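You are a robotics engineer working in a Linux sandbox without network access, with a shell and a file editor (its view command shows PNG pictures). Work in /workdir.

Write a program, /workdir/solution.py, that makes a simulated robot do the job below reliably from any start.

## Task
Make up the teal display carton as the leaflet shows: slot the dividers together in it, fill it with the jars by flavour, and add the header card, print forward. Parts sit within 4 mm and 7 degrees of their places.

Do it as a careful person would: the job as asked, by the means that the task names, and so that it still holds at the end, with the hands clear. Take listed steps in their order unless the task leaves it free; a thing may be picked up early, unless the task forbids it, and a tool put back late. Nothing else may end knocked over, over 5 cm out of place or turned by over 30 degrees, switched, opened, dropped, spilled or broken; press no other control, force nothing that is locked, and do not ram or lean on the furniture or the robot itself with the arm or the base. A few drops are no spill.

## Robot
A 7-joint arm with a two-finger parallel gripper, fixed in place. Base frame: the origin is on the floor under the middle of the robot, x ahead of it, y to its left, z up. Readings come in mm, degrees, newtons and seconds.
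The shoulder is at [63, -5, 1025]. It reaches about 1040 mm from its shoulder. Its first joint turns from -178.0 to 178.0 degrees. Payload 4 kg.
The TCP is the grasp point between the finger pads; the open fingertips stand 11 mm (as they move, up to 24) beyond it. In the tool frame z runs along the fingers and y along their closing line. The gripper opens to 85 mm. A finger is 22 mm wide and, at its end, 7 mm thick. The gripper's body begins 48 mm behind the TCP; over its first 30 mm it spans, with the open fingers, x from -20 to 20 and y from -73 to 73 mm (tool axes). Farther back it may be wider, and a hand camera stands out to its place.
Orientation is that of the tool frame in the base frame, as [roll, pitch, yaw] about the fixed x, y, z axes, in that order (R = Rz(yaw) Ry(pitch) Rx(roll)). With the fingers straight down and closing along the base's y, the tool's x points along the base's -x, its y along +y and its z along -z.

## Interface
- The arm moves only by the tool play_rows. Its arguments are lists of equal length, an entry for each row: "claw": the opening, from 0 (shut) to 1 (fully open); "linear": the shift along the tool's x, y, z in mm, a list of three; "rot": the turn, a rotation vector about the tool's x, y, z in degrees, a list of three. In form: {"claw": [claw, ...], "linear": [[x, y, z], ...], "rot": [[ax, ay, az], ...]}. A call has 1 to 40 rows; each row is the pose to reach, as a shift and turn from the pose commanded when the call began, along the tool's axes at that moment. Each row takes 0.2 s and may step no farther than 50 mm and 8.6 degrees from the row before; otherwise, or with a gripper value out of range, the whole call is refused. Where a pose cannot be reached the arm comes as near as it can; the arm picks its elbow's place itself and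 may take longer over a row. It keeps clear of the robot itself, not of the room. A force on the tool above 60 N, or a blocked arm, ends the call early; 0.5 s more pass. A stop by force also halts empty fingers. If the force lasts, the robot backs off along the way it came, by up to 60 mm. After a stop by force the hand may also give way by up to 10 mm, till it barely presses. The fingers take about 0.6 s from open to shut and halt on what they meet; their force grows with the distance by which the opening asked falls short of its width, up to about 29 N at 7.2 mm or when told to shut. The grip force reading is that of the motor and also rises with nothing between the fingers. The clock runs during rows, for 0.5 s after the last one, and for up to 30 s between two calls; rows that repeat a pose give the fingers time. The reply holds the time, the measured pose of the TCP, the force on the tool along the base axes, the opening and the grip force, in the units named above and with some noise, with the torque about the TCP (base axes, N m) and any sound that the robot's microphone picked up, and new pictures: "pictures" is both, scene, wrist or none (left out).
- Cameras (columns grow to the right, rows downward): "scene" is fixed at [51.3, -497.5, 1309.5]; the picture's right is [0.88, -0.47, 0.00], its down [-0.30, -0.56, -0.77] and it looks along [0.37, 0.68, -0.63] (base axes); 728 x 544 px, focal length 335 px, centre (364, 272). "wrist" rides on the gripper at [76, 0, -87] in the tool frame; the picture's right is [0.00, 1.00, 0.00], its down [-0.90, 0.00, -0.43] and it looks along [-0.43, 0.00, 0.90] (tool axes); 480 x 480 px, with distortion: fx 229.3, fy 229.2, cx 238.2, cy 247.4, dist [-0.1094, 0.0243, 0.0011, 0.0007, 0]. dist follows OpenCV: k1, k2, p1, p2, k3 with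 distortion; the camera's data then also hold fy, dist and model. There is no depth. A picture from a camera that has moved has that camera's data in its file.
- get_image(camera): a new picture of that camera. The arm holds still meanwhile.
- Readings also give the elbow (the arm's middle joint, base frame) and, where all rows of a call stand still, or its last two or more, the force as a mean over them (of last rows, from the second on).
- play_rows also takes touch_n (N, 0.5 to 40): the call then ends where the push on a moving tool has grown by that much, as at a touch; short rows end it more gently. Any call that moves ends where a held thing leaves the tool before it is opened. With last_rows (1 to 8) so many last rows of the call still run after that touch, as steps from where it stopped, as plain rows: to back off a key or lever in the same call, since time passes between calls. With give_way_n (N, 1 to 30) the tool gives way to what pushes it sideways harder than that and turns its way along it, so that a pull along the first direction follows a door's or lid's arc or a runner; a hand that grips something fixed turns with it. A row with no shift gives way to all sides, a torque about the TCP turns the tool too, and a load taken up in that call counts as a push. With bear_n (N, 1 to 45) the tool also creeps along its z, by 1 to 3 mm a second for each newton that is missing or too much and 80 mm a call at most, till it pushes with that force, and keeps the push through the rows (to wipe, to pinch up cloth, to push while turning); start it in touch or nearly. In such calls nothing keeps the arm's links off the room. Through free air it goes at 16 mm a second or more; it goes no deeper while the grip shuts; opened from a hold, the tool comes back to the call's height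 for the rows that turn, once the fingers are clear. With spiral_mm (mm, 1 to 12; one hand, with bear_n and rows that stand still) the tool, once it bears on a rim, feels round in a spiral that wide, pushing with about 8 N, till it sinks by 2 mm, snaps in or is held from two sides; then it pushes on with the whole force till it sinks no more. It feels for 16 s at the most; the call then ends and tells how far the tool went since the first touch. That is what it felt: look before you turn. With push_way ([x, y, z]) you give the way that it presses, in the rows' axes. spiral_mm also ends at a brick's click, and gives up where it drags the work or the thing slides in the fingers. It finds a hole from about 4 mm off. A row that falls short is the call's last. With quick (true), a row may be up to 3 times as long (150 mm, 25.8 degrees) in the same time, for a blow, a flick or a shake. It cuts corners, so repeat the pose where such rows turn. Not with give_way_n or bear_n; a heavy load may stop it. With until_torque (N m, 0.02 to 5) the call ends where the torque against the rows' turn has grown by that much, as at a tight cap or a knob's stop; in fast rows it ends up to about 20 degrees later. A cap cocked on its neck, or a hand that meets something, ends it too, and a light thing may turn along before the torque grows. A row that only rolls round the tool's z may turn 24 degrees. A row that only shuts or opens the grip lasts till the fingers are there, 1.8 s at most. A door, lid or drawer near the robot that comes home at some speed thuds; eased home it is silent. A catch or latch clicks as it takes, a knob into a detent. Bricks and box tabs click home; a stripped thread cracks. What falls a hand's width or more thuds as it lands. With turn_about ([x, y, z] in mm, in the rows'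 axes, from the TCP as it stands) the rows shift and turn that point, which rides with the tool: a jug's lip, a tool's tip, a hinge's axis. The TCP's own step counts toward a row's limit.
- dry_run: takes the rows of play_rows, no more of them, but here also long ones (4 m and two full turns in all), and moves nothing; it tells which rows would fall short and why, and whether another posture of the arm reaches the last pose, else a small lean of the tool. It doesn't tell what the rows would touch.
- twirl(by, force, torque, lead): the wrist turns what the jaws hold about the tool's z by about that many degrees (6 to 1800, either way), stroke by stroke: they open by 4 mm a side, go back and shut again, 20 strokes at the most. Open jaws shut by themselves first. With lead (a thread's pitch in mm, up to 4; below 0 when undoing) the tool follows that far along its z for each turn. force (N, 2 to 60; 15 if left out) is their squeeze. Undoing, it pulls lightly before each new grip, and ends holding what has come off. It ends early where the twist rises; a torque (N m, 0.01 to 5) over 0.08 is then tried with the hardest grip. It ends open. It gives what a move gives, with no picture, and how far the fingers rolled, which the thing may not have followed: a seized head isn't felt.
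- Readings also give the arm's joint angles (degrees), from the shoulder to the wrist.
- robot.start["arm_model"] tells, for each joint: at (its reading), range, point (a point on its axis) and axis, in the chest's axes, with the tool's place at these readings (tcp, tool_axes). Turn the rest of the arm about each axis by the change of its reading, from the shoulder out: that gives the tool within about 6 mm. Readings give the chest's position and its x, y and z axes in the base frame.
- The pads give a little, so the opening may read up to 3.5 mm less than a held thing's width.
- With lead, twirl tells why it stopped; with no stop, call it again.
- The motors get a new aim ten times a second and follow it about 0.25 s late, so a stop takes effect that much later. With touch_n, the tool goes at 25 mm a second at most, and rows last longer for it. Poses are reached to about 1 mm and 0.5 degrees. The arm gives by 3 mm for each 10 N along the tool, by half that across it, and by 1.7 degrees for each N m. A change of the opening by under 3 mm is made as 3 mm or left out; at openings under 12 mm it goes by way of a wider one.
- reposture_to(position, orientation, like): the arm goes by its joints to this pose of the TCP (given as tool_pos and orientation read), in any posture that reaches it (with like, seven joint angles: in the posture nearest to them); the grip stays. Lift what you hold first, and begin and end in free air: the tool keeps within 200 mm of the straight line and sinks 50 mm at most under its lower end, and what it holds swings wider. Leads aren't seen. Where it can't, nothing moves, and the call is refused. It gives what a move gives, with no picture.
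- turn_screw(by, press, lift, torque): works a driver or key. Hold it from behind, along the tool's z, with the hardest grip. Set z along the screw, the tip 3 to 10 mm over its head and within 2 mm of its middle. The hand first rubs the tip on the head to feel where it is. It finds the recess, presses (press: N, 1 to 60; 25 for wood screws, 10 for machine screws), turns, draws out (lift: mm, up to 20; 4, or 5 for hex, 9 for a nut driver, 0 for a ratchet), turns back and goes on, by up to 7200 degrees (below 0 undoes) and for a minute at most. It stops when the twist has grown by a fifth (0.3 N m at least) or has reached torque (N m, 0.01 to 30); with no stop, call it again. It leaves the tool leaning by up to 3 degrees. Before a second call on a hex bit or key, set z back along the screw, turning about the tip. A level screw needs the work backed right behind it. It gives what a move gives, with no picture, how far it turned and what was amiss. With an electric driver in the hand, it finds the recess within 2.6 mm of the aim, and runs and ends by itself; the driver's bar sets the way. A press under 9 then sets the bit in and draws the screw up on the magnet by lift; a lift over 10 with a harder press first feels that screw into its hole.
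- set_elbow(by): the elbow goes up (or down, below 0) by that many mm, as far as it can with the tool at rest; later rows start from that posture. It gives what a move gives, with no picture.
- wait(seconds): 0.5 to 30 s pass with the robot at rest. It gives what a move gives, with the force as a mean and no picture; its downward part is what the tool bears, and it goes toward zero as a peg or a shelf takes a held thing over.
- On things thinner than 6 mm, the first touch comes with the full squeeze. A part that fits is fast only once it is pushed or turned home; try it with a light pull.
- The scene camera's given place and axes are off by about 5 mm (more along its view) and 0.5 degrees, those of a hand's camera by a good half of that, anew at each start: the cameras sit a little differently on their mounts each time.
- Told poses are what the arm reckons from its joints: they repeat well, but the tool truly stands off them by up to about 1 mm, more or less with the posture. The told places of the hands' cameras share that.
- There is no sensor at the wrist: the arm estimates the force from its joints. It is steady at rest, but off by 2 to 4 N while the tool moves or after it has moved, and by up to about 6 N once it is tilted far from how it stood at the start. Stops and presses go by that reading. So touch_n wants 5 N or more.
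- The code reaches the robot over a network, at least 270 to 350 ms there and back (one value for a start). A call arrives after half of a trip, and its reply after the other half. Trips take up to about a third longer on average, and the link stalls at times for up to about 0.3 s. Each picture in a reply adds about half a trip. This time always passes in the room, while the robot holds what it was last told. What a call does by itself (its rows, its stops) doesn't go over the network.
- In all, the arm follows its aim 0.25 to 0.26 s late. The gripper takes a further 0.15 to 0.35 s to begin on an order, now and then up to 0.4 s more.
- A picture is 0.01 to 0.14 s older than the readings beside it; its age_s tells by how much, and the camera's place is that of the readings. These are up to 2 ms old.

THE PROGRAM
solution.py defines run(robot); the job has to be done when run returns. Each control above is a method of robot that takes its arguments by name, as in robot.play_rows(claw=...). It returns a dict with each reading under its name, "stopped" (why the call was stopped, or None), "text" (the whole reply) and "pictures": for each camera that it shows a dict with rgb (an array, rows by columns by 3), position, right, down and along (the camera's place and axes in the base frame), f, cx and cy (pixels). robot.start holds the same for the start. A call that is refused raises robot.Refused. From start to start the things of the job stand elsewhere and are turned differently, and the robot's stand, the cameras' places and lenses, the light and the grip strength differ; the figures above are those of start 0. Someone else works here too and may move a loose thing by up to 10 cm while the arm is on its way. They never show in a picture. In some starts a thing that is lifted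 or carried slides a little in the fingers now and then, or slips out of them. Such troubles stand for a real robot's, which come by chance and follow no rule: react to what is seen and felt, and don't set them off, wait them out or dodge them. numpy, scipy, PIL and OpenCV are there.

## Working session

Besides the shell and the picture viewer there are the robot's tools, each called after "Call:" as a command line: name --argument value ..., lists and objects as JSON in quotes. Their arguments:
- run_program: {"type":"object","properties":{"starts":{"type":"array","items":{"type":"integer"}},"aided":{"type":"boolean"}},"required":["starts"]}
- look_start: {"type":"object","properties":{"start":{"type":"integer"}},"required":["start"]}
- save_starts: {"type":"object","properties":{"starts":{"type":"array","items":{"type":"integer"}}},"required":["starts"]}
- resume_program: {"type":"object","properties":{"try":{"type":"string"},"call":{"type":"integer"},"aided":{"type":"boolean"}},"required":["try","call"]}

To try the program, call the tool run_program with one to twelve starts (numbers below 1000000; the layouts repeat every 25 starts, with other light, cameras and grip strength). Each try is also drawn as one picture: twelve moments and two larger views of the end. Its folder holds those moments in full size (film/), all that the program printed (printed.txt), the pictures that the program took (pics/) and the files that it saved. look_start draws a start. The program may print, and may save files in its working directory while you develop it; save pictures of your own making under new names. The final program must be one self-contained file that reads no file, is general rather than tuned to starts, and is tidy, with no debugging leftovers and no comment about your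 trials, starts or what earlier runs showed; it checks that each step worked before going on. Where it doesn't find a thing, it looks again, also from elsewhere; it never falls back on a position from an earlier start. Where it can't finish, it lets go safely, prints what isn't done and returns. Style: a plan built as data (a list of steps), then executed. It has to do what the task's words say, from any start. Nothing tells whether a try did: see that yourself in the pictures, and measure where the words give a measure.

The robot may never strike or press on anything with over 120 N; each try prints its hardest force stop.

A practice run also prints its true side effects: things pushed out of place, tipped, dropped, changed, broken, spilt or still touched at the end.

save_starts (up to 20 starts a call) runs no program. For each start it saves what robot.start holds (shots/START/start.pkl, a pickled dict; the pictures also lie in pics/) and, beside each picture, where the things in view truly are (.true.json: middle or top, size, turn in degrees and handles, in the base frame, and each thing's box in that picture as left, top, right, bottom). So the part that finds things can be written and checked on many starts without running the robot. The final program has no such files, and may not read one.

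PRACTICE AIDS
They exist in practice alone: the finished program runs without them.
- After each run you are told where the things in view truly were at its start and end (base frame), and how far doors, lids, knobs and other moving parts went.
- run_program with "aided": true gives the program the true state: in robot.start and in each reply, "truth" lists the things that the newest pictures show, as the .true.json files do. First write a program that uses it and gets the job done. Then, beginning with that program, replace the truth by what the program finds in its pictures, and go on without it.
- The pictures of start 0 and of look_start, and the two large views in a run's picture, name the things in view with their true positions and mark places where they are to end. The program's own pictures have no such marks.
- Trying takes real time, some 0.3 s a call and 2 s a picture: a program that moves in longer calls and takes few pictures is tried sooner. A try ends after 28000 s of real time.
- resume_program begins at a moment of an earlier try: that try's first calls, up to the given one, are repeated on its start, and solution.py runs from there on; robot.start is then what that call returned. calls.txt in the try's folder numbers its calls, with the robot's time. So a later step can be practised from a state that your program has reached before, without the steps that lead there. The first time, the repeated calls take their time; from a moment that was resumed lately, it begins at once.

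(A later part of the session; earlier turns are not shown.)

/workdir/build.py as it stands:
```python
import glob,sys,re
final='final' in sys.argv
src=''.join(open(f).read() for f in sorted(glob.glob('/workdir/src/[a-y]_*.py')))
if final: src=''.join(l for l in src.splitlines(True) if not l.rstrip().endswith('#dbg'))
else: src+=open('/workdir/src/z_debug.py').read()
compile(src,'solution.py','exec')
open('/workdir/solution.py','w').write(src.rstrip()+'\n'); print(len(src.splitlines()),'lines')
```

```bash
cd /workdir && cat src/e_planning.py; cat dev/log.sh; python3 build.py
```

```text
# ----------------------------------------------------------------- planning

CARD_OPENING, JAR_OPENING, JAR_RELEASE = 15.0, 70.0, 58.0
ENTRY = CARTON[2] - CARTON_FLOOR    # a part is so far above its seat when it meets the rim
HOVER = 16.0                        # the room left under what is carried


def outline(part):
    """Points on the edges of a part, in the frame of what holds it."""
    wide, deep, tall = part.size
    if part.kind in CARDS:
        return apply(part.seat, box_points((-wide / 2, -deep / 2, 0), (wide / 2, deep / 2, tall), 4))
    return apply(part.seat, np.vstack([heading(np.arange(0, 360, 12)) * wide / 2 + Z * z for z in (0, 25, 50, tall)]))


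def plan_route(arm, goal, points, solids, step):
    """Poses that take the hand up, across at the lowest height that is clear, and down to a goal."""
    def room(hands):
        return clearance(np.vstack([apply(hand, points) for hand in hands]), solids)

    def through(corners, *pace):
        return [arm.within_reach(hand) for a, b in zip(corners, corners[1:]) for hand in arm.line(a, b, *pace)]

    ends = (arm.aim, goal)
    tight = [min(room([end]), HOVER) - 1.5 for end in ends]
    swings = gap(*ends)[1] > 45
    for height in min(origin(end)[2] for end in ends) + np.arange(0, 300, 15):
        over = [arm.within_reach(raised(end, max(0, height - origin(end)[2]))) for end in ends]
        if room(over) < HOVER - 1 or any(room([end] + through([end, top], 10, 4)) < least
                                         for end, top, least in zip(ends, over, tight)):
            continue
        direct = over[:1] + arm.line(*over, 10, 4)
        middle = direct[len(direct) // 2]
        inward = -heading(arm.azimuth(origin(middle))) * np.clip(220 - arm.spare_reach(middle), 0, 100) / 100
        for detour in (60, 130) if swings else (0, 60, 130):
            corners = [over[0], arm.within_reach(pose(inward * detour) @ middle), over[1]]
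            if room(over + through(corners, 12, 4)) >= HOVER - 1:
                legs = [through(leg, step) for leg in ([ends[0], over[0]], corners, [over[1], goal])]
                return [hand for leg in legs for hand in leg + leg[-1:]]
    raise Setback("no clear way for the hand")


def crowding(room, least):
    """A cost that grows as the room falls toward the least that will do, and is infinite below."""
    return np.inf if room < least else max(0, least + 6 - room) ** 2 / 6


@dataclass(order=True)
class Grip:
    """A way to move a part: the hand's frame in the part's, and the frame in which the part ends."""
    cost: float
    hand: np.ndarray = field(default=None, compare=False)
    seat: np.ndarray = field(default=None, compare=False)


def hand_cost(arm, hand, lift, points, solids, least):
    """How awkward and how crowded it is to work at a pose and to rise from it."""
    outward = max(0, hand[:3, 2] @ heading(arm.azimuth(origin(hand))))
    cost = max(arm.strain(hand), arm.strain(raised(hand, lift))) + 15 * outward
    return cost + crowding(clearance(apply(hand, points), solids), least) if np.isfinite(cost) else cost


def card_grips(arm, bench, card):
    """The grips by which a card can be drawn out of the block."""
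    length, _, tall = card.size
    frame, solids, points = bench.block @ upright(card.seat), bench.solids(card), hand_points(CARD_OPENING)
    depth = 22 if card.kind == "header" else 15
    grips = []
    for along, yaw, tilt in itertools.product(np.linspace(-0.3, 0.3, 7) * length, (0, 180), range(-28, 50, 7)):
        grip = pose((along, 0, tall - depth), yaw, tilt) @ pose(Z * 12)
        cost = abs(along) / 15 + (tilt / 25) ** 2 + hand_cost(arm, frame @ grip, 45, points, solids, 2)
        grips.append(Grip(cost, grip))
    return sorted(grip for grip in grips if np.isfinite(grip.cost))


def card_placing(arm, holder, seats, grips, solids):
    """The best of the grips for setting a card into one of the seats of a holder."""
    points, best = hand_points(CARD_OPENING), Grip(np.inf)
    for grip, seat in itertools.product(grips, seats):
        if grip.cost < best.cost:
            cost = grip.cost + hand_cost(arm, holder @ seat @ grip.hand, 95, points, solids, 2)
            best = min(best, Grip(cost, grip.hand, seat))
    return best


def seats_of(goal):
    """A divider may go in either way round; the header may not."""
    return [goal.seat] if goal.kind == "header" else [goal.seat, goal.seat @ pose(yaw=180)]


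def best_heading(arm, foot, grip, yaws, opening, solids, least):
    """The cost and the yaw of the best way to hold a jar that stands at foot."""
    points = hand_points(opening)
    solids = [solid for solid in solids if solid.distance(origin(foot) + Z * 20) < 170]
    return min((hand_cost(arm, foot @ pose(yaw=yaw) @ grip, JAR[2] + HOVER, points, solids, least), yaw) for yaw in yaws)


def jar_hold(tilt):
    return pose(Z * (JAR[2] - 13), tilt=tilt) @ pose(Z * 8)


def jar_placing(arm, bench, goal, hold):
    """The cost and the turn of the best way to set a held jar into its cell."""
    yaws = np.arange(0, 360, 7.5) - yaw_of(hold)
    return best_heading(arm, bench.carton @ goal.seat, hold, yaws, JAR_RELEASE, bench.solids(goal), -1.5)


def jar_grip(arm, bench, jar, goal, opening):
    grips = []
    for tilt in (12, 18, 24, 30, 36):
        hold = jar_hold(tilt)
        cost, yaw = best_heading(arm, jar.seat, hold, np.arange(0, 360, 10), opening, bench.solids(jar), (opening - 60) / 3)
        grips.append(Grip(cost + jar_placing(arm, bench, goal, hold)[0] + tilt / 12, pose(yaw=yaw) @ hold))
    return min(grips)


def carton_draw(arm, bench):
    """The least pull of the carton toward the robot after which the header can be put in."""
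    grips, inward = card_grips(arm, bench, bench.stock[-1]), -heading(arm.azimuth(origin(bench.carton)))
    costs = [(card_placing(arm, pose(inward * pull) @ bench.carton, [HEADER.seat], grips, []).cost
              + (6 + pull / 30 if pull else 0), pull) for pull in range(0, 161, 20)]
    return inward * min(costs)[1]


def block_path(block, pull, turn):
    """The frames of the block as it is drawn toward its front and turned on the way."""
    return list(itertools.accumulate([block] + [pose((0, -pull / 12, 0), turn / 12)] * 12, np.matmul))


def block_draw(arm, bench):
    """The least pull and turn of the block after which the header can be taken out of it."""
    others = replace(bench, block=None).solids()
    points = np.vstack([outline(card) for card in bench.stock] + [box_points((-50, -100, 0), (50, 100, 22), 5)])
    least, best = min(8, clearance(apply(bench.block, points), others) - 1), (np.inf, 0, 0)
    draws = [(pull, turn) for pull in (0, 14, 26, 38) for turn in (0, -7, 7, -14, 14, -21, 21) if abs(turn) <= pull]
    for pull, turn in draws:
        effort = 5 + pull / 20 + abs(turn) / 10 if pull else 0
        path = block_path(bench.block, pull, turn)
        if effort < best[0] and clearance(np.vstack([apply(frame, points) for frame in path[::3]]), others) >= least:
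            grips = card_grips(arm, replace(bench, block=path[-1]), bench.stock[-1])
            best = min(best, (effort + card_placing(arm, path[-1], SPARE_SLOTS, grips, []).cost, pull, turn))
    return best[1:]


#!/bin/bash
# usage: log.sh run [from-pattern] [lines]
awk '/^      miss/{sub(/^      miss/," m"); printf "%s", $0; next}{printf "\n%s", $0}' /workdir/runs/$1/log.txt | sed -E 's/ divider strip| trial jar//; s/: the force on the tool changed by as much as was ask[a-z]*//; '"${Q:-s/ q \[[^]]*\]//}"'' | cut -c1-${W:-230} | sed -n "/${2:-=====}/,\$p" | head -${3:-400}
1460 lines
```

Call:
run_program --starts '[15,1,5,0,3,4]' --aided true

```text
start 15: the program ran to its end; ended at 302 s after 82 calls; force stops 0; side effects: dm short0 is still touched; picture: runs/013_start15/film.png
truly, at the start (base frame, mm): display carton middle [563.0, -170.0, 767.0], turned -124.0 degrees; brown divider strip middle [665.0, 82.0, 771.0], turned -130.0 degrees; white divider strip middle [728.0, 29.0, 771.0], turned -130.0 degrees; brown divider strip middle [696.0, 56.0, 771.0], turned -130.0 degrees; white divider strip middle [759.0, 3.0, 771.0], turned -130.0 degrees; header card middle [789.0, -22.0, 821.0], turned -130.0 degrees; orange trial jar middle [674.0, 201.0, 782.0], turned 178.0 degrees; orange trial jar middle [465.0, -16.0, 782.0], turned -53.0 degrees; orange trial jar middle [424.0, -263.0, 782.0], turned -54.0 degrees; lemon trial jar middle [492.0, 67.0, 782.0], turned -34.0 degrees; lemon trial jar middle [337.0, -179.0, 782.0], turned -163.0 degrees; lemon trial jar middle [514.0, -347.0, 782.0], turned 53.0 degrees; guava trial jar middle [590.0, 132.0, 782.0], turned 179.0 degrees; guava trial jar middle [384.0, -46.0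, 782.0], turned -135.0 degrees; guava trial jar middle [301.0, -97.0, 782.0], turned -116.0 degrees; slotted block middle [730.0, 28.0, 751.0], turned -130.0 degrees
truly, at the end (base frame, mm): display carton middle [554.0, -168.0, 767.0], turned -122.0 degrees; brown divider strip middle [574.0, -183.0, 793.0], turned -122.0 degrees; white divider strip middle [573.0, -148.0, 878.0], turned 149.0 degrees; brown divider strip middle [526.0, -152.0, 793.0], turned -122.0 degrees; white divider strip middle [759.0, 3.0, 771.0], turned -130.0 degrees; header card middle [789.0, -21.0, 821.0], turned -130.0 degrees; orange trial jar middle [674.0, 201.0, 782.0], turned 178.0 degrees; orange trial jar middle [465.0, -16.0, 782.0], turned -53.0 degrees; orange trial jar middle [424.0, -263.0, 782.0], turned -54.0 degrees; lemon trial jar middle [492.0, 67.0, 782.0], turned -34.0 degrees; lemon trial jar middle [337.0, -179.0, 782.0], turned -163.0 degrees; lemon trial jar middle [514.0, -347.0, 782.0], turned 53.0 degrees; guava trial jar middle [590.0, 132.0, 782.0], turned 179.0 degrees; guava trial jar middle [384.0, -46.0, 782.0], turned -135.0 degrees; guava trial jar middle [301.0, -97.0, 782.0], turned -116.0 degrees; drink mix display leaflet middle [801.0, -296.0, 873.0], turned -130.0 degrees
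Could not slot in the left white divider: the white card did not go in
Could not slot in the left white divider: the white card did not go in
Could not slot in the left white divider: the white card did not go in
Could not slot in the left white divider: the white card did not go in

start 1: the program ran to its end; ended at 422 s after 110 calls; force stops 0; side effects: none; picture: runs/013_start1/film.png
truly, at the start (base frame, mm): display carton middle [620.0, -198.0, 767.0], turned -144.0 degrees; brown divider strip middle [749.0, 72.0, 771.0], turned -166.0 degrees; white divider strip middle [768.0, -7.0, 771.0], turned -166.0 degrees; brown divider strip middle [759.0, 33.0, 771.0], turned -166.0 degrees; white divider strip middle [778.0, -47.0, 771.0], turned -166.0 degrees; header card middle [788.0, -85.0, 821.0], turned -166.0 degrees; orange trial jar middle [716.0, 178.0, 782.0], turned -51.0 degrees; orange trial jar middle [476.0, -43.0, 782.0], turned -47.0 degrees; orange trial jar middle [486.0, -304.0, 782.0], turned -25.0 degrees; lemon trial jar middle [520.0, 44.0, 782.0], turned 25.0 degrees; lemon trial jar middle [371.0, -237.0, 782.0], turned -71.0 degrees; lemon trial jar middle [576.0, -389.0, 782.0], turned -28.0 degrees; guava trial jar middle [577.0, 92.0, 782.0], turned -43.0 degrees; guava trial jar middle [397.0, -148.0, 782.0], turned -55.0 degrees; guava trial jar middle [301.0, -180.0, 782.0], turned 164.0 degrees
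truly, at the end (base frame, mm): display carton middle [620.0, -198.0, 767.0], turned -144.0 degrees; brown divider strip middle [635.0, -217.0, 769.0], turned -144.0 degrees; white divider strip middle [641.0, -178.0, 769.0], turned 126.0 degrees; brown divider strip middle [601.0, -172.0, 769.0], turned -144.0 degrees; white divider strip middle [595.0, -211.0, 769.0], turned 127.0 degrees; header card middle [748.0, 74.0, 821.0], turned -166.0 degrees; orange trial jar middle [695.0, -207.0, 786.0], turned -87.0 degrees; orange trial jar middle [476.0, -43.0, 782.0], turned -47.0 degrees; orange trial jar middle [486.0, -304.0, 782.0], turned -25.0 degrees; lemon trial jar middle [520.0, 44.0, 782.0], turned 25.0 degrees; lemon trial jar middle [371.0, -237.0, 782.0], turned -71.0 degrees; lemon trial jar middle [652.0, -241.0, 786.0], turned 12.0 degrees; guava trial jar middle [580.0, 89.0, 782.0], turned -49.0 degrees; guava trial jar middle [397.0, -148.0, 782.0], turned -55.0 degrees; guava trial jar middle [301.0, -180.0, 782.0], turned 164.0 degrees
Could not put the guava jar in the back row: the guava jar has slipped out of the fingers
Could not put the guava jar in the back row: the cards are not in sight

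start 5: the program ran to its end; ended at 143 s after 36 calls; force stops 0; side effects: none; picture: runs/013_start5/film.png
truly, at the start (base frame, mm): display carton middle [623.0, 327.0, 767.0], turned -44.0 degrees; brown divider strip middle [413.0, 461.0, 771.0], turned -39.0 degrees; white divider strip middle [465.0, 524.0, 771.0], turned -39.0 degrees; brown divider strip middle [439.0, 492.0, 771.0], turned -39.0 degrees; white divider strip middle [491.0, 556.0, 771.0], turned -39.0 degrees; header card middle [516.0, 586.0, 821.0], turned -39.0 degrees; orange trial jar middle [329.0, 604.0, 782.0], turned -29.0 degrees; orange trial jar middle [491.0, 220.0, 782.0], turned 22.0 degrees; orange trial jar middle [774.0, 232.0, 782.0], turned -145.0 degrees; lemon trial jar middle [425.0, 284.0, 782.0], turned 51.0 degrees; lemon trial jar middle [652.0, 159.0, 782.0], turned 45.0 degrees; lemon trial jar middle [840.0, 285.0, 782.0], turned 47.0 degrees; guava trial jar middle [344.0, 338.0, 782.0], turned 149.0 degrees; guava trial jar middle [562.0, 180.0, 782.0], turned 33.0 degrees; guava trial jar middle [626.0, 71.0, 782.0], turned -140.0 degrees; wing nut middle [205.0, 658.0, 749.0], turned -25.0 degrees
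truly, at the end (base frame, mm): display carton middle [623.0, 327.0, 767.0], turned -44.0 degrees; brown divider strip middle [412.0, 460.0, 771.0], turned -39.0 degrees; white divider strip middle [464.0, 523.0, 771.0], turned -39.0 degrees; brown divider strip middle [638.0, 346.0, 794.0], turned 136.0 degrees; white divider strip middle [490.0, 555.0, 771.0], turned -39.0 degrees; header card middle [514.0, 585.0, 821.0], turned -39.0 degrees; orange trial jar middle [329.0, 604.0, 782.0], turned -29.0 degrees; orange trial jar middle [491.0, 220.0, 782.0], turned 22.0 degrees; orange trial jar middle [774.0, 232.0, 782.0], turned -145.0 degrees; lemon trial jar middle [425.0, 284.0, 782.0], turned 51.0 degrees; lemon trial jar middle [652.0, 159.0, 782.0], turned 45.0 degrees; lemon trial jar middle [840.0, 285.0, 782.0], turned 47.0 degrees; guava trial jar middle [344.0, 338.0, 782.0], turned 149.0 degrees; guava trial jar middle [562.0, 180.0, 782.0], turned 33.0 degrees; guava trial jar middle [626.0, 71.0, 782.0], turned -140.0 degrees; drink mix display leaflet middle [822.0, 539.0, 873.0], turned -45.0 degrees
Could not slot in the back brown divider: the brown card has slipped out of the fingers
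Could not slot in the front brown divider: no brown card is left in the block

start 0: the program ran to its end; ended at 436 s after 117 calls; force stops 0; side effects: dm orange0 is still touched; picture: runs/013_start0/film.png
truly, at the start (base frame, mm): display carton middle [611.0, -192.0, 767.0], turned -135.0 degrees; brown divider strip middle [736.0, -29.0, 771.0], turned -136.0 degrees; white divider strip middle [793.0, -88.0, 771.0], turned -136.0 degrees; brown divider strip middle [765.0, -58.0, 771.0], turned -136.0 degrees; white divider strip middle [821.0, -118.0, 771.0], turned -136.0 degrees; header card middle [848.0, -146.0, 821.0], turned -136.0 degrees; orange trial jar middle [736.0, 63.0, 782.0], turned -147.0 degrees; orange trial jar middle [502.0, -54.0, 782.0], turned -55.0 degrees; orange trial jar middle [488.0, -331.0, 782.0], turned -27.0 degrees; lemon trial jar middle [567.0, -6.0, 782.0], turned -37.0 degrees; lemon trial jar middle [448.0, -249.0, 782.0], turned -74.0 degrees; lemon trial jar middle [577.0, -376.0, 782.0], turned -14.0 degrees; guava trial jar middle [649.0, 27.0, 782.0], turned -29.0 degrees; guava trial jar middle [454.0, -118.0, 782.0], turned 138.0 degrees; guava trial jar middle [331.0, -239.0, 782.0], turned -50.0 degrees
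truly, at the end (base frame, mm): display carton middle [611.0, -192.0, 767.0], turned -135.0 degrees; brown divider strip middle [629.0, -209.0, 769.0], turned -135.0 degrees; white divider strip middle [628.0, -169.0, 769.0], turned 137.0 degrees; brown divider strip middle [587.0, -170.0, 769.0], turned -135.0 degrees; white divider strip middle [588.0, -210.0, 769.0], turned 136.0 degrees; header card middle [764.0, -59.0, 821.0], turned -136.0 degrees; orange trial jar middle [716.0, 36.0, 782.0], turned -149.0 degrees; orange trial jar middle [502.0, -54.0, 782.0], turned -55.0 degrees; orange trial jar middle [688.0, -190.0, 786.0], turned -2.0 degrees; lemon trial jar middle [567.0, -6.0, 782.0], turned -37.0 degrees; lemon trial jar middle [448.0, -249.0, 782.0], turned -74.0 degrees; lemon trial jar middle [649.0, -229.0, 786.0], turned 34.0 degrees; guava trial jar middle [608.0, -270.0, 786.0], turned -22.0 degrees; guava trial jar middle [454.0, -118.0, 782.0], turned 138.0 degrees; guava trial jar middle [331.0, -239.0, 782.0], turned -50.0 degrees; slotted block middle [795.0, -90.0, 751.0], turned -136.0 degrees
Could not put the orange jar in the middle row: the orange jar has slipped out of the fingers
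Could not put the orange jar in the middle row: no clear way for the hand
Could not put the orange jar in the middle row: no clear way for the hand
Could not put the orange jar in the middle row: no clear way for the hand

start 3: the program ran to its end; ended at 666 s after 181 calls; force stops 0; side effects: none; picture: runs/013_start3/film.png
truly, at the start (base frame, mm): display carton middle [673.0, -199.0, 767.0], turned -93.0 degrees; brown divider strip middle [583.0, 28.0, 771.0], turned -89.0 degrees; white divider strip middle [665.0, 29.0, 771.0], turned -89.0 degrees; brown divider strip middle [624.0, 28.0, 771.0], turned -89.0 degrees; white divider strip middle [706.0, 29.0, 771.0], turned -89.0 degrees; header card middle [745.0, 29.0, 821.0], turned -89.0 degrees; orange trial jar middle [637.0, 195.0, 782.0], turned 75.0 degrees; orange trial jar middle [507.0, -191.0, 782.0], turned -83.0 degrees; orange trial jar middle [670.0, -366.0, 782.0], turned 82.0 degrees; lemon trial jar middle [516.0, -113.0, 782.0], turned 24.0 degrees; lemon trial jar middle [583.0, -348.0, 782.0], turned -112.0 degrees; lemon trial jar middle [812.0, -363.0, 782.0], turned 58.0 degrees; guava trial jar middle [501.0, -12.0, 782.0], turned 5.0 degrees; guava trial jar middle [498.0, -282.0, 782.0], turned 74.0 degrees; guava trial jar middle [506.0, -365.0, 782.0], turned 79.0 degrees
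truly, at the end (base frame, mm): display carton middle [660.0, -195.0, 767.0], turned -96.0 degrees; brown divider strip middle [685.0, -197.0, 769.0], turned 84.0 degrees; white divider strip middle [659.0, -165.0, 769.0], turned 174.0 degrees; brown divider strip middle [627.0, -191.0, 769.0], turned 84.0 degrees; white divider strip middle [653.0, -222.0, 769.0], turned 174.0 degrees; header card middle [746.0, -204.0, 819.0], turned -96.0 degrees; orange trial jar middle [662.0, -137.0, 786.0], turned 42.0 degrees; orange trial jar middle [606.0, -131.0, 786.0], turned -36.0 degrees; orange trial jar middle [721.0, -143.0, 786.0], turned 101.0 degrees; lemon trial jar middle [659.0, -194.0, 786.0], turned 36.0 degrees; lemon trial jar middle [714.0, -202.0, 786.0], turned -140.0 degrees; lemon trial jar middle [599.0, -188.0, 786.0], turned 127.0 degrees; guava trial jar middle [593.0, -246.0, 786.0], turned -5.0 degrees; guava trial jar middle [651.0, -250.0, 786.0], turned 123.0 degrees; guava trial jar middle [707.0, -256.0, 786.0], turned 61.0 degrees; slotted block middle [669.0, 28.0, 751.0], turned -89.0 degrees
The display is made up.

start 4: the program ran to its end; ended at 66 s after 18 calls; force stops 0; side effects: none; picture: runs/013_start4/film.png
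truly, at the start (base frame, mm): display carton middle [613.0, -155.0, 767.0], turned 137.0 degrees; brown divider strip middle [732.0, 22.0, 771.0], turned -129.0 degrees; white divider strip middle [796.0, -29.0, 771.0], turned -129.0 degrees; brown divider strip middle [764.0, -4.0, 771.0], turned -129.0 degrees; white divider strip middle [828.0, -55.0, 771.0], turned -129.0 degrees; header card middle [858.0, -79.0, 821.0], turned -129.0 degrees; orange trial jar middle [680.0, 127.0, 782.0], turned 172.0 degrees; orange trial jar middle [502.0, -64.0, 782.0], turned 118.0 degrees; orange trial jar middle [438.0, -302.0, 782.0], turned -36.0 degrees; lemon trial jar middle [534.0, 27.0, 782.0], turned -34.0 degrees; lemon trial jar middle [399.0, -230.0, 782.0], turned 135.0 degrees; lemon trial jar middle [540.0, -383.0, 782.0], turned 117.0 degrees; guava trial jar middle [608.0, 86.0, 782.0], turned -52.0 degrees; guava trial jar middle [398.0, -102.0, 782.0], turned 3.0 degrees; guava trial jar middle [342.0, -177.0, 782.0], turned -93.0 degrees
truly, at the end (base frame, mm): display carton middle [613.0, -155.0, 767.0], turned 137.0 degrees; brown divider strip middle [732.0, 22.0, 771.0], turned -129.0 degrees; white divider strip middle [796.0, -29.0, 771.0], turned -129.0 degrees; brown divider strip middle [764.0, -4.0, 771.0], turned -129.0 degrees; white divider strip middle [828.0, -55.0, 771.0], turned -129.0 degrees; header card middle [858.0, -79.0, 821.0], turned -129.0 degrees; orange trial jar middle [680.0, 127.0, 782.0], turned 172.0 degrees; orange trial jar middle [502.0, -64.0, 782.0], turned 118.0 degrees; orange trial jar middle [438.0, -302.0, 782.0], turned -36.0 degrees; lemon trial jar middle [534.0, 27.0, 782.0], turned -34.0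 degrees; lemon trial jar middle [399.0, -230.0, 782.0], turned 135.0 degrees; lemon trial jar middle [540.0, -383.0, 782.0], turned 117.0 degrees; guava trial jar middle [608.0, 86.0, 782.0], turned -52.0 degrees; guava trial jar middle [398.0, -102.0, 782.0], turned 3.0 degrees; guava trial jar middle [342.0, -177.0, 782.0], turned -93.0 degrees
Could not find the cards and the jars: some jars are not in sight
```

```bash
cd /workdir && dev/log.sh 013_start15 "===== slot in the back" 110
```

```text
===== slot in the back brown divider
  #14 play_ 13 P t49 [582 149.2 879.4] F [-0.1 -1.1 -0.3] op 15.00   m [-0.5 0.41 0.27] [0.1 0.14 0.16]
sight_block <728.1 30.0 739.8|-129.0 -0.0 0.0> moved <-1.3 3.7 0.0|0.6 -0.0 0.0> [0.96 0.96 1 1 0.71] [-0.04 -0.09 -0.04 0.13 0.03] [0.06 -0.02 -0.18 -0.18 -1.88]
  #15 set_e 0  t53 [582 149.1 879.7] F [-0.5 -1.5 -0.4] op 15.00  
  #16 play_ 19 P t58 [664.1 82 834.4] F [-1 0.5 -1.2] op 15.00   m [0.09 0.42 0.56] [-0.04 -0 0.14]
sight_block <728.5 29.7 739.8|-129.4 -0.0 0.0> moved <-0.1 0.5 0.0|-0.4 -0.0 0.0> [0.94 0.92 0.92 0.99 0.8] [-0.06 0.04 0.07 -0.03 -0.44] [0.19 -0.02 -0.31 -0.39 -1.12]
  #17 play_ 13 T t62 [665.3 81.9 792.6] F [-1.8 -0.6 0.8] op 15.00   m [0.06 -0.14 -0.24] [0.19 0.1 0.04]
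  #18 play_ 2  t64 [665.3 82 793] F [-2.1 -0.4 1] op 2.70   m [0.12 -0.05 0.21] [0.15 -0.02 -0.07]
grasp brown card 2.70
  #19 play_ 5  t66 [665.2 82.5 825] F [-0.3 -0.3 -1.6] op 2.70  
      TRUE brown (665.0, 82.0, 803.0) -129.00 0 m [0.46 0.44 0.16] [-0.1 -0 0.04]
  #20 play_ 18 P t70 [582.5 -184.3 856.8] F [-0.7 -0.5 0.1] op 2.70  
      TRUE brown (582.0, -184.0, 835.0) -123.00 0 m [-0.03 -0.1 -0.2] [-0.1 0.1 -0.22]
HELD brown <582.4 -184.5 834.6|-123.0 0.1 0.1>
sight_carton <562.4 -171.7 739.8|-122.9 -0.0 0.0> moved <0.2 0.8 0.0|-0.1 -0.0 0.0> 1.00
  #21 play_ 39 T t74 [579.2 -181.9 841.1] F [-1.7 -1.3 2.3] op 2.70 stopped in row 15 
      TRUE brown (579.0, -182.0, 819.0) -123.00 0 m [0.46 0.32 58.1] [0 -0 -0.09]
squared 50.10
  #22 play_ 1  t75 [578.8 -182 849.7] F [-1 -1.5 -0.9] op 2.70  
      TRUE brown (579.0, -182.0, 827.0) -123.00 0 m [-0.3 0.28 -1.4] [-0.1 0.1 0]
  #23 play_ 40 T t84 [588.3 -182.3 895.9] F [-0.8 1.2 -2.1] op 2.70  
      TRUE brown (587.0, -183.0, 874.0) -123.00 4 m [-0.05 -0.37 -0.42] [0.28 -0.02 0.31]
  #24 play_ 37 TP t93 [587.3 -177 889.8] F [0.1 0.3 -0.4] op 2.70  
      TRUE brown (587.0, -178.0, 868.0) -123.00 4 m [-0.63 0.69 -0.64] [-0.22 -0.02 0.31]
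sight_carton <562.3 -171.7 739.8|-122.9 -0.0 0.0> moved <-0.0 -0.0 0.0|0.0 -0.0 0.0> 0.99
  #25 play_ 40 T t102 [584.3 -180 886.5] F [-1.1 -0.8 0.6] op 2.70  
      TRUE brown (584.0, -180.0, 864.0) -124.00 1 m [0.1 0.24 -0.41] [0.2 -0.01 0.18]
  #26 play_ 15 T t106 [584.2 -183.6 881.7] F [-1.2 -1.8 -0.8] op 2.70  
      TRUE brown (584.0, -183.0, 859.0) -123.00 0 m [-0.22 -0.34 -0.4] [-0.1 -0.1 0.1]
  #27 play_ 12 T t109 [583.5 -184.5 840.6] F [-0.7 -0.1 3] op 2.70  
      TRUE brown (583.0, -185.0, 819.0) -123.00 0 m [0.6 -0.24 3] [-0.2 -0 0.1]
slot_in short -0.50
  #28 play_ 2  t111 [583.2 -184.8 839.9] F [-0.3 -0.7 -1.8] op 15.00  
      TRUE display carton (563.0, -171.0, 767.0) -124.00 0
      TRUE brown (586.0, -186.0, 819.0) -123.00 7 m [0.07 -0.1 1.7] [-0.06 -0 0.08]
  #29 play_ 5  t113 [583.1 -185 887.8] F [-1.4 0.8 -1.5] op 15.00  
      TRUE brown (583.0, -186.0, 794.0) -123.00 18 m [-0.17 -0.11 -0.74] [-0.05 -0 0.07]
===== slot in the front brown divider
  #30 play_ 18 P t117 [617.8 120.1 879] F [0.8 -0.4 -0.5] op 15.00   m [0.06 -0.17 -0.57] [-0.09 0.04 -0.14]
sight_block <727.4 29.5 739.8|-129.0 -0.0 0.0> moved <0.9 -0.8 0.0|0.4 -0.0 0.0> [0.83 1 1 1] [-0.06 -0.01 0.12 0.02] [0.11 -0.24 -0.08 0.68]
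  #31 play_ 19 P t122 [695.6 55.5 832.9] F [-1.1 -0.8 -0.1] op 15.00   m [0.13 -0.03 -0.94] [0.21 -0.2 -0.11]
sight_block <728.2 29.5 739.8|-129.6 -0.0 0.0> moved <-0.5 0.7 0.0|-0.6 -0.0 0.0> [0.74 0.8 0.78 1] [-0.2 0.26 0.04 -0.55] [0.08 -0.18 -0.31 1.17]
  #32 play_ 13 T t126 [696.2 55.7 792.1] F [-0.2 -0.7 -0.6] op 15.00   m [-0.38 0.32 -0.74] [0.18 -0.2 0.02]
  #33 play_ 2  t128 [696.8 55.7 792.8] F [-0.1 -0.5 -0.4] op 2.70   m [0.08 -0.21 0.11] [0.15 -0.16 0.02]
grasp brown card 2.70
  #34 play_ 5  t130 [697 55.6 824.8] F [-1.4 0.1 -3] op 2.70  
      TRUE brown (697.0, 55.0, 803.0) -130.00 0
      TRUE white (760.0, 3.0, 771.0) -130.00 0 m [0.06 -0.3 -0.04] [-0.1 0.1 -0.08]
  #35 play_ 18 P t134 [535.2 -153.8 856.4] F [-1 -1.1 -0.5] op 2.70  
      TRUE brown (535.0, -154.0, 835.0) -123.00 0 m [0.27 -0.01 -0.4] [-0 0 -0.3]
HELD brown <535.2 -153.8 834.4|-123.2 0.0 0.0>
sight_carton <562.7 -171.3 739.8|-122.9 -0.0 0.0> moved <-0.6 0.1 -0.0|0.0 -0.0 0.0> 1.00
  #36 play_ 40 T t138 [532.3 -151.1 840.2] F [-2.2 -1.3 2.5] op 2.70 stopped in row 16 
      TRUE brown (583.0, -186.0, 794.0) -124.00 18
      TRUE brown (532.0, -152.0, 819.0) -123.00 0 m [0.6 -0.51 57.4] [0.1 0 0.19]
squared 49.40
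  #37 play_ 1  t140 [531.6 -150.9 849.9] F [-0.3 -1.4 -1.1] op 2.70  
      TRUE brown (531.0, -151.0, 828.0) -123.00 0 m [-0.21 0.7 -0.3] [-0.1 -0 -0]
  #38 play_ 40 T t148 [540.2 -151.1 894.8] F [-1.8 -0.1 0.6] op 2.70  
      TRUE brown (539.0, -152.0, 873.0) -123.00 4 m [-0.36 0.02 -0.65] [-0.18 0.08 -0.31]
  #39 play_ 37 TP t157 [539.6 -145.9 889] F [-0.9 -1.7 -1.2] op 2.70  
      TRUE brown (539.0, -147.0, 868.0) -123.00 4 m [-0.83 0.68 -0.56] [-0.18 0.08 -0.31]
sight_carton <562.9 -171.0 739.8|-123.0 -0.0 0.0> moved <-0.3 0.0 -0.0|-0.1 -0.0 0.0> 0.99
  #40 play_ 40 T t166 [536.6 -149.4 886.2] F [-1.5 -1.1 -0.7] op 2.70  
      TRUE brown (536.0, -150.0, 865.0) -124.00 1 m [-0.49 0.04 0.17] [-0.1 0.09 0.24]
  #41 play_ 15 T t170 [535.8 -152.1 880.5] F [-1.5 -0.3 0.3] op 2.70  
      TRUE brown (535.0, -152.0, 859.0) -123.00 0 m [-0.45 0.55 -0.7] [0.1 -0 -0.24]
  #42 play_ 12 T t173 [536.3 -152.7 839.8] F [-0.6 0.1 7.2] op 2.70  
      TRUE brown (536.0, -153.0, 818.0) -123.00 0 m [0.89 -0.2 3.1] [-0 0 -0.14]
slot_in short -0.40
  #43 play_ 2  t175 [536.2 -152.7 839.4] F [0.3 -0.7 0.5] op 15.00  
      TRUE brown (538.0, -155.0, 819.0) -123.00 7 m [0.65 -0.08 2.08] [0.1 -0 -0.21]
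  #44 play_ 5  t177 [535.7 -153.1 886.6] F [-1.3 -0.6 -2.1] op 15.00  
      TRUE brown (535.0, -154.0, 793.0) -124.00 17 m [-0.1 0.14 -1.14] [-0.02 0 -0.17]
===== bring the header within reach
block_draw 0 0
===== slot in the left white divider
  #45 play_ 17 P t181 [649.1 94.2 878.7] F [-1.4 -1.4 -0.4] op 15.00   m [-0.4 0.03 -0.63] [0.11 0.04 0.02]
sight_block <727.3 28.8 739.8|-128.8 -0.0 0.0> moved <1.1 -0.3 0.0|0.8 -0.0 0.0> [1 1 0.96] [0.12 0.14 0] [-0.04 -0.07 1.53]
  #46 play_ 19 P t186 [727 29.2 833.5] F [-0.7 0 -0.1] op 15.00   m [0.25 0.52 -0.34] [-0.04 0 0.03]
sight_block <728.1 28.9 739.8|-129.4 -0.0 0.0> moved <-0.6 0.6 0.0|-0.5 -0.0 0.0> [0.82 0.81 0.81] [0.15 0.15 -0.41] [0.09 -0.3 1.85]
  #47 play_ 13 T t190 [727.6 28.7 792] F [0.2 0 -0.5] op 15.00   m [-0.32 0.2 -0.84] [0.09 -0 0.08]
  #48 play_ 2  t192 [727.8 28.7 792.3] F [0.4 -0.1 -0.2] op 2.70  
      TRUE white (728.0, 29.0, 771.0) -129.00 0 m [-0.13 0.01 -0.37] [0.07 -0 0.06]
grasp white card 2.70
  #49 play_ 5  t194 [728 29.2 824.3] F [-1.5 0.2 -1] op 2.70  
      TRUE white (728.0, 30.0, 803.0) -129.00 0
      TRUE header card (789.0, -21.0, 821.0) -130.00 2 m [0.32 0.27 -0.54] [-0 -0 0.08]
  #50 play_ 20 P t198 [575 -144.9 856] F [0 -0.2 -1.8] op 2.70  
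      TRUE white (575.0, -145.0, 835.0) 147.00 0 m [0.12 -0.02 -0.3] [-0.2 -0.1 0.06]
HELD white <575.1 -145.1 834.5|147.1 -0.1 0.2>
sight_carton <562.2 -171.8 739.8|-123.0 -0.0 0.0> moved <1.0 -0.2 0.0|0.0 -0.0 0.0> 0.87
  #51 play_ 40 T t204 [562.7 -147.8 833.3] F [-0.9 -2.1 0.9] op 2.70 stopped in row 21 
      TRUE display carton (555.0, -168.0, 767.0) -122.00 0
      TRUE brown (575.0, -183.0, 793.0) -123.00 17
      TRUE white (563.0, -148.0, 812.0) 147.00 0
      TRUE brown (527.0, -152.0, 793.0) -123.00 17 m [0.56 -0.11 47] [-0.2 -0.2 0.06]
squared 43.00
  #52 play_ 1  t205 [561.3 -147.3 843] F [-1.1 -1.3 -1.4] op 2.70  
      TRUE display carton (554.0, -168.0, 767.0) -122.00 0
      TRUE brown (574.0, -183.0, 793.0) -123.00 17
      TRUE white (561.0, -148.0, 822.0) 147.00 0
      TRUE brown (526.0, -152.0, 793.0) -123.00 17 m [-1.45 -0.34 -0.3] [-0 0.1 0]
  #53 play_ 31 TP t212 [581.2 -150.1 882.7] F [-1.2 0.2 -1.1] op 2.70  
      TRUE brown (574.0, -183.0, 793.0) -122.00 17
      TRUE white (580.0, -149.0, 861.0) 147.00 4
      TRUE brown (526.0, -152.0, 793.0) -122.00 17 m [-0.67 0.02 0.04] [0.4 0.26 0.06]
sight_carton <560.6 -173.6 739.8|-121.6 -0.0 0.0> moved <2.4 -0.4 0.0|1.4 -0.0 0.0> 0.51
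  #54 play_ 10 T t215 [573.6 -148 873.3] F [-0.6 -0.9 -0.7] op 2.70  
      TRUE white (574.0, -148.0, 852.0) 148.00 0 m [-0.83 0.1 -1] [0.3 -0 -0.21]
```

```bash
cd /workdir && dev/log.sh 013_start5 "===== slot in the back" 70
```

```text
===== slot in the back brown divider
  #13 play_ 11 P t44 [398 372.2 892.3] F [1.5 -0.8 -0.3] op 14.80   m [0.04 -0.36 -0.05] [0.05 -0.08 -0.1]
sight_block <463.7 523.6 739.5|-38.9 -0.0 0.0> moved <0.1 1.5 0.0|0.0 -0.0 0.0> [0.96 0.88 1 1 0.46] [0.03 0.11 -0.13 -0.04 0.3] [0.18 0.07 -0.21 -0.38 -3.42]
  #14 play_ 15 P t49 [412.2 459.5 833.3] F [0.8 0 0.3] op 14.80   m [-0.11 0.12 -0.22] [-0.02 0 -0.13]
sight_block <463.4 524.4 739.5|-39.2 -0.0 0.0> moved <-0.7 0.4 0.0|-0.4 -0.0 0.0> [0.9 0.81 1 1 0.57] [0.13 -0.02 -0.11 -0.18 1.32] [0.19 0.1 -0.27 -0.46 -3.91]
  #15 play_ 13 T t53 [411.7 461.1 792.1] F [0.7 0.1 1.1] op 14.80   m [0.13 -0.44 -0.42] [-0.01 -0 0.22]
  #16 play_ 2  t55 [411.7 461.1 792.4] F [0.8 -0.1 1.3] op 2.80   m [0.11 -0.35 -0.04] [-0.01 -0 0.18]
grasp brown card 2.80
  #17 play_ 5  t57 [411.6 461.1 824.7] F [0.7 -0.4 0.3] op 0.00 stopped in row 5: the held thing left the tool; the commanded pose is  
      TRUE brown (412.0, 460.0, 771.0) -39.00 0
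      TRUE white (464.0, 524.0, 771.0) -39.00 0
      TRUE brown (438.0, 492.0, 771.0) -39.00 0
      TRUE white (490.0, 555.0, 771.0) -39.00 0
      TRUE header card (515.0, 586.0, 821.0) -39.00 1 m [0.21 -0.25 0.18] [-0.1 0 -0.28]
  #18 play_ 36 P t65 [639.8 343.9 856.3] F [0 -0.9 -0.3] op 0.00   m [0.12 -0.1 -0.1] [-0.1 0 -0.01]
PRINT Could not slot in the back brown divider: the brown card has slipped out of the fingers
  #19 play_ 15 P t69 [475.8 240.8 1089.6] F [1.1 -0.9 -2.3] op 0.00   m [-0.04 -0.28 0.12] [-0.17 -0.1 -0.1]
find_carton <622.8 326.7 739.5|-43.6 -0.0 0.0> 0.94
  #20 play_ 10 P t72 [299 416.8 1089.5] F [2.4 -2.6 -0.1] op 0.00   m [-0.25 0.25 0.14] [-0.17 -0.1 0.04]
  #21 play_ 11 P t76 [441.5 178.4 1089.7] F [0 -2.3 -0.5] op 0.00   m [0.38 -0.52 0.14] [0.11 0.1 0.15]
note_block <462.5 521.8 739.5|-38.8 -0.0 0.0> [0.68 0.73 0.73 0.58]
note_jars l [423. 283.] l [651. 161.] g [561. 179.] o [491. 221.] g [627.  73.] g [343. 337.] o [329. 601.] o [775. 233.] l [841. 287.]
  #22 play_ 11 P t81 [423.8 403.1 892.4] F [0.4 -2.3 0] op 14.80   m [-0.09 -0.39 0.12] [0.03 -0.28 0.05]
sight_block <463.6 523.2 739.5|-38.8 -0.0 0.0> moved <0.1 1.8 0.0|-0.0 -0.0 0.0> [0.83 1 1 0.9] [0.11 -0.19 -0.05 -0.2] [0.16 -0.1 -0.18 1.24]
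  #23 play_ 15 P t86 [437.7 490.9 833.5] F [1.5 0.1 0.2] op 14.80   m [0.13 0.28 -0.02] [-0.04 0.2 -0.02]
sight_block <463.5 523.5 739.5|-39.1 -0.0 0.0> moved <-0.3 0.2 0.0|-0.3 -0.0 0.0> [0.87 1 1 0.92] [0.22 -0.11 -0.21 -0.49] [0.09 -0.19 -0.36 1.23]
  #24 play_ 13 T t89 [437.7 490.9 791.9] F [-0.3 -0.5 1.2] op 14.80   m [-0.29 0.57 -0.62] [-0.11 0.2 0.29]
  #25 play_ 2  t91 [437.9 491.1 792.4] F [1.4 0 1.4] op 2.80  
      TRUE brown (438.0, 491.0, 771.0) -39.00 0 m [-0.26 0.17 0] [-0.18 0.16 -0.27]
grasp brown card 2.80
  #26 play_ 5  t93 [437.3 491.4 824.5] F [0.3 -1.9 -0.3] op 2.80  
      TRUE white (464.0, 523.0, 771.0) -39.00 0
      TRUE brown (437.0, 492.0, 803.0) -39.00 0
      TRUE header card (514.0, 585.0, 821.0) -39.00 2 m [0.34 0.49 -0.02] [0.3 -0.3 -0.21]
  #27 play_ 34 P t101 [639.6 344.7 856] F [0.2 -0.7 -0.7] op 2.80  
      TRUE brown (640.0, 344.0, 835.0) 136.00 0 m [0.09 0.08 -0.4] [-0 -0 0.04]
HELD brown <639.8 344.5 834.1|136.4 -0.0 0.0>
sight_carton <622.5 326.1 739.5|-43.7 -0.0 0.0> moved <0.2 -0.7 -0.0|-0.0 -0.0 0.0> 0.91
  #28 play_ 39 T t105 [642.7 347.8 840.2] F [-0.5 0.5 0.4] op 2.80 stopped in row 16 
      TRUE brown (643.0, 348.0, 819.0) 136.00 0 m [-0.28 0.63 57.8] [-0 -0 0.07]
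squared 49.80
  #29 play_ 1  t106 [642.5 347.4 849.1] F [-1.1 0.2 1.4] op 2.80  
      TRUE brown (643.0, 347.0, 828.0) 136.00 0 m [0.13 -0.43 -1.1] [-0 -0 -0]
  #30 play_ 40 T t115 [640.9 338.4 895.1] F [0.1 -0.6 -1] op 2.80  
      TRUE brown (640.0, 339.0, 874.0) 136.00 4 m [0.03 -0.25 -0.35] [0.19 0.18 0.17]
  #31 play_ 37 TP t123 [646.7 337.4 888.9] F [-0.3 0.1 0.2] op 2.80  
      TRUE brown (646.0, 338.0, 868.0) 136.00 4 m [0.43 0.37 -0.6] [0.19 0.08 0.17]
sight_carton <622.9 326.1 739.5|-43.7 -0.0 0.0> moved <0.3 0.3 -0.0|-0.0 -0.0 0.0> 0.89
  #32 play_ 40 T t132 [643.2 341.6 886] F [-0.6 -1.1 0] op 2.80  
      TRUE brown (643.0, 342.0, 864.0) 135.00 1 m [-0.32 -0.64 -0.03] [-0.3 0.09 -0.13]
  #33 play_ 15 T t136 [641.5 342.3 880.3] F [0 -0.7 1.1] op 2.80  
      TRUE brown (642.0, 342.0, 859.0) 136.00 0 m [0.71 0 -0.9] [-0.1 0.2 -0]
  #34 play_ 12 T t139 [640.2 344 839.1] F [-0.3 -1.5 6] op 2.80  
      TRUE brown (640.0, 344.0, 818.0) 136.00 1 m [0.44 0.34 2.4] [0.2 0.4 0.2]
slot_in short -1.10
  #35 play_ 2  t142 [640.2 344 839.2] F [-0.1 -0.2 1.9] op 14.80  
      TRUE brown (638.0, 346.0, 794.0) 136.00 18 m [0.35 0.27 2.02] [0.16 0.42 0.16]
  #36 play_ 5  t143 [639.4 344.3 887.1] F [0 0.3 0.6] op 14.80   m [-0.49 -0.12 -0.49] [-0.27 -0.26 0.13]
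===== slot in the front brown divider
PRINT Could not slot in the front brown divider: no brown card is left in the block
```

```bash
cd /workdir && dev/log.sh 013_start1 "===== put the guava jar in the back" 40; echo; dev/log.sh 013_start0 "===== put the orange jar in the middle" 40
```

```text
===== put the guava jar in the back row
  #99 play_ 13 P t379 [562.8 85.2 870.9] F [0.2 0.6 0.7] op 70.50   m [0.58 0.03 -0.24] [-0.16 -0.1 -0.29]
sight_jar guava [578.56 93.37 824.31] moved [2.13 0.33 0] 0.88
  #100 play_ 19 T t384 [577.6 92.4 818.4] F [0.5 0.3 1.2] op 70.50   m [0.18 -0.36 -0.79] [-0.16 -0.1 -0.29]
  #101 play_ 2  t386 [578 92.7 819] F [0.3 0.2 1.4] op 49.30  
      TRUE guava (578.0, 92.0, 782.0) -43.00 0 m [0.76 -0.22 -0.15] [-0.15 -0.08 0.16]
grasp guava jar 49.30
  #102 play_ 23 P t388 [577.7 92.4 922.9] F [0.7 0.5 0.2] op 16.80 stopped in row 5: the held thing left the tool; the commanded pose is  
      TRUE guava (580.0, 89.0, 782.0) -49.00 0 m [-32.09 365.8 6.58] [6.62 0.15 30.36]
PRINT Could not put the guava jar in the back row: the guava jar has slipped out of the fingers
  #103 play_ 11 P t391 [459.5 -140.9 1090.8] F [0.4 0.9 0] op 0.00   m [0.25 -0.03 0.42] [-0.08 -0.1 0.03]
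find_carton <620.3 -196.9 740.3|-143.7 -0.0 0.0> 0.77
  #104 play_ 9 P t394 [476.6 78.3 1090.2] F [1.5 0.6 0.7] op 0.00   m [-0.11 0.03 -0.06] [-0.12 0.2 -0.02]
  #105 play_ 10 P t398 [391.6 -150.1 1090.7] F [1 1.2 1.5] op 0.00   m [0.14 0.03 0.38] [0.09 0.1 -0.13]
note_jars l [ 374. -237.] l [518.  45.] g [ 398. -147.] o [476. -41.] g [ 304. -179.] o [ 486. -305.] g [580.  91.]
  #106 play_ 9 P t402 [378.1 -279.6 1090.6] F [0.6 0.6 0.4] op 0.00   m [-0.12 0.36 0.43] [0.08 -0 -0.02]
note_jars l [ 374. -237.] l [518.  45.] g [ 398. -147.] o [476. -41.] o [ 486. -305.] g [ 304. -179.] g [580.  91.]
  #107 play_ 12 P t407 [451.8 39 1090.5] F [1.7 0.7 0.8] op 0.00   m [-0.16 0.29 0.22] [-0.33 0 -0.12]
note_jars l [520.  45.] o [476. -43.] l [ 374. -235.] g [ 304. -179.] g [580.  91.] g [ 398. -147.] o [ 486. -305.]
  #108 play_ 7 P t411 [593.6 -12.4 1090.5] F [0.7 0 1] op 0.00   m [-0.02 0.29 0.26] [0.05 -0 0.06]
note_jars l [520.  45.] o [476. -43.] l [ 374. -235.] g [ 304. -179.] g [580.  91.] g [ 398. -147.] o [ 486. -305.]
  #109 play_ 11 P t416 [505.8 -293.7 1089.6] F [1.4 -0.1 0.6] op 0.00   m [-0.42 -0.13 -0.57] [0.18 0.2 -0.02]
note_jars l [520.  45.] o [476. -43.] l [ 374. -235.] g [ 304. -179.] g [580.  91.] g [ 398. -147.] o [ 486. -305.]
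  #110 play_ 9 P t422 [290.3 -319.5 1090.6] F [1.3 1.3 1.3] op 0.00   m [0.06 1.02 0.28] [-0.18 -0.1 0.07]
note_jars l [518.  45.] o [476. -41.] l [ 372. -237.] o [ 486. -305.] g [ 304. -179.] g [ 398. -147.] g [580.  91.]
PRINT Could not put the guava jar in the back row: the cards are not in sight

===== put the orange jar in the middle row
  #108 play_ 13 P t405 [719.8 62 869.5] F [-0.5 -0.4 1.1] op 70.90   m [-0.21 0.4 -0.59] [0.04 0.1 0.2]
sight_jar orange [736.26 62.3 823.41] moved [0.22 -2.16 0] 0.95
  #109 play_ 18 T t409 [734.6 62 818.5] F [-1.1 0.9 -0.1] op 70.90   m [0.03 -0.01 0.26] [0.04 0.1 0.2]
  #110 play_ 2  t412 [734.6 62.1 818.4] F [-1 0.8 -0.3] op 49.20   m [0.02 0.09 0.11] [0.03 0.08 0.16]
grasp orange jar 49.20
  #111 play_ 14 P t414 [655.7 -23.2 878] F [-0.5 -0.9 -1.5] op 0.00 stopped in row 7: the held thing left the tool; the commanded pose is  
      TRUE orange (716.0, 36.0, 782.0) -149.00 0 m [-32.64 124.18 -38.29] [2.91 -0.11 14.08]
PRINT Could not put the orange jar in the middle row: the orange jar has slipped out of the fingers
  #112 play_ 11 P t417 [450.7 -137 1089.1] F [-1.2 -1.4 -0.8] op 0.00   m [0.12 -0.13 -0.46] [0.04 0.2 -0.09]
find_carton <611.2 -192.8 739.4|-134.9 -0.0 0.0> 0.75
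  #113 play_ 9 P t420 [466.4 77.4 1089.3] F [-1.9 -1.2 -1.4] op 0.00   m [-0.25 0.5 0.03] [0.03 0.1 -0.1]
  #114 play_ 11 P t424 [382.7 -146.2 1089.1] F [0 0.7 0] op 0.00   m [0.26 -0.53 -0.34] [0.13 0 0.37]
note_block <732.3 -24.9 739.4|43.6 -0.0 0.0> [0.79]
note_jars g [ 455. -119.] g [ 331. -239.] o [503. -55.] l [ 449. -249.] l [567.  -5.] o [715.  37.]
  #115 play_ 14 P t429 [699.9 37.3 870.4] F [-2.1 -0.1 -1.4] op 70.90   m [1.05 0.13 0.06] [-0.18 -0.1 0.1]
sight_jar orange [716 36.11 823.41] moved [0.78 -1.05 0] 0.97
  #116 play_ 18 T t434 [714.2 36.1 818.4] F [0 0.2 -0.8] op 70.90   m [-0.1 -0.01 0.19] [-0.18 -0 0.1]
  #117 play_ 2  t436 [714.4 36.2 818.9] F [0 0.2 1.6] op 49.20   m [0.22 0.09 0.6] [-0.14 -0 0.08]
grasp orange jar 49.20
PRINT Could not put the orange jar in the middle row: no clear way for the hand
PRINT Could not put the orange jar in the middle row: no clear way for the hand
PRINT Could not put the orange jar in the middle row: no clear way for the hand
```

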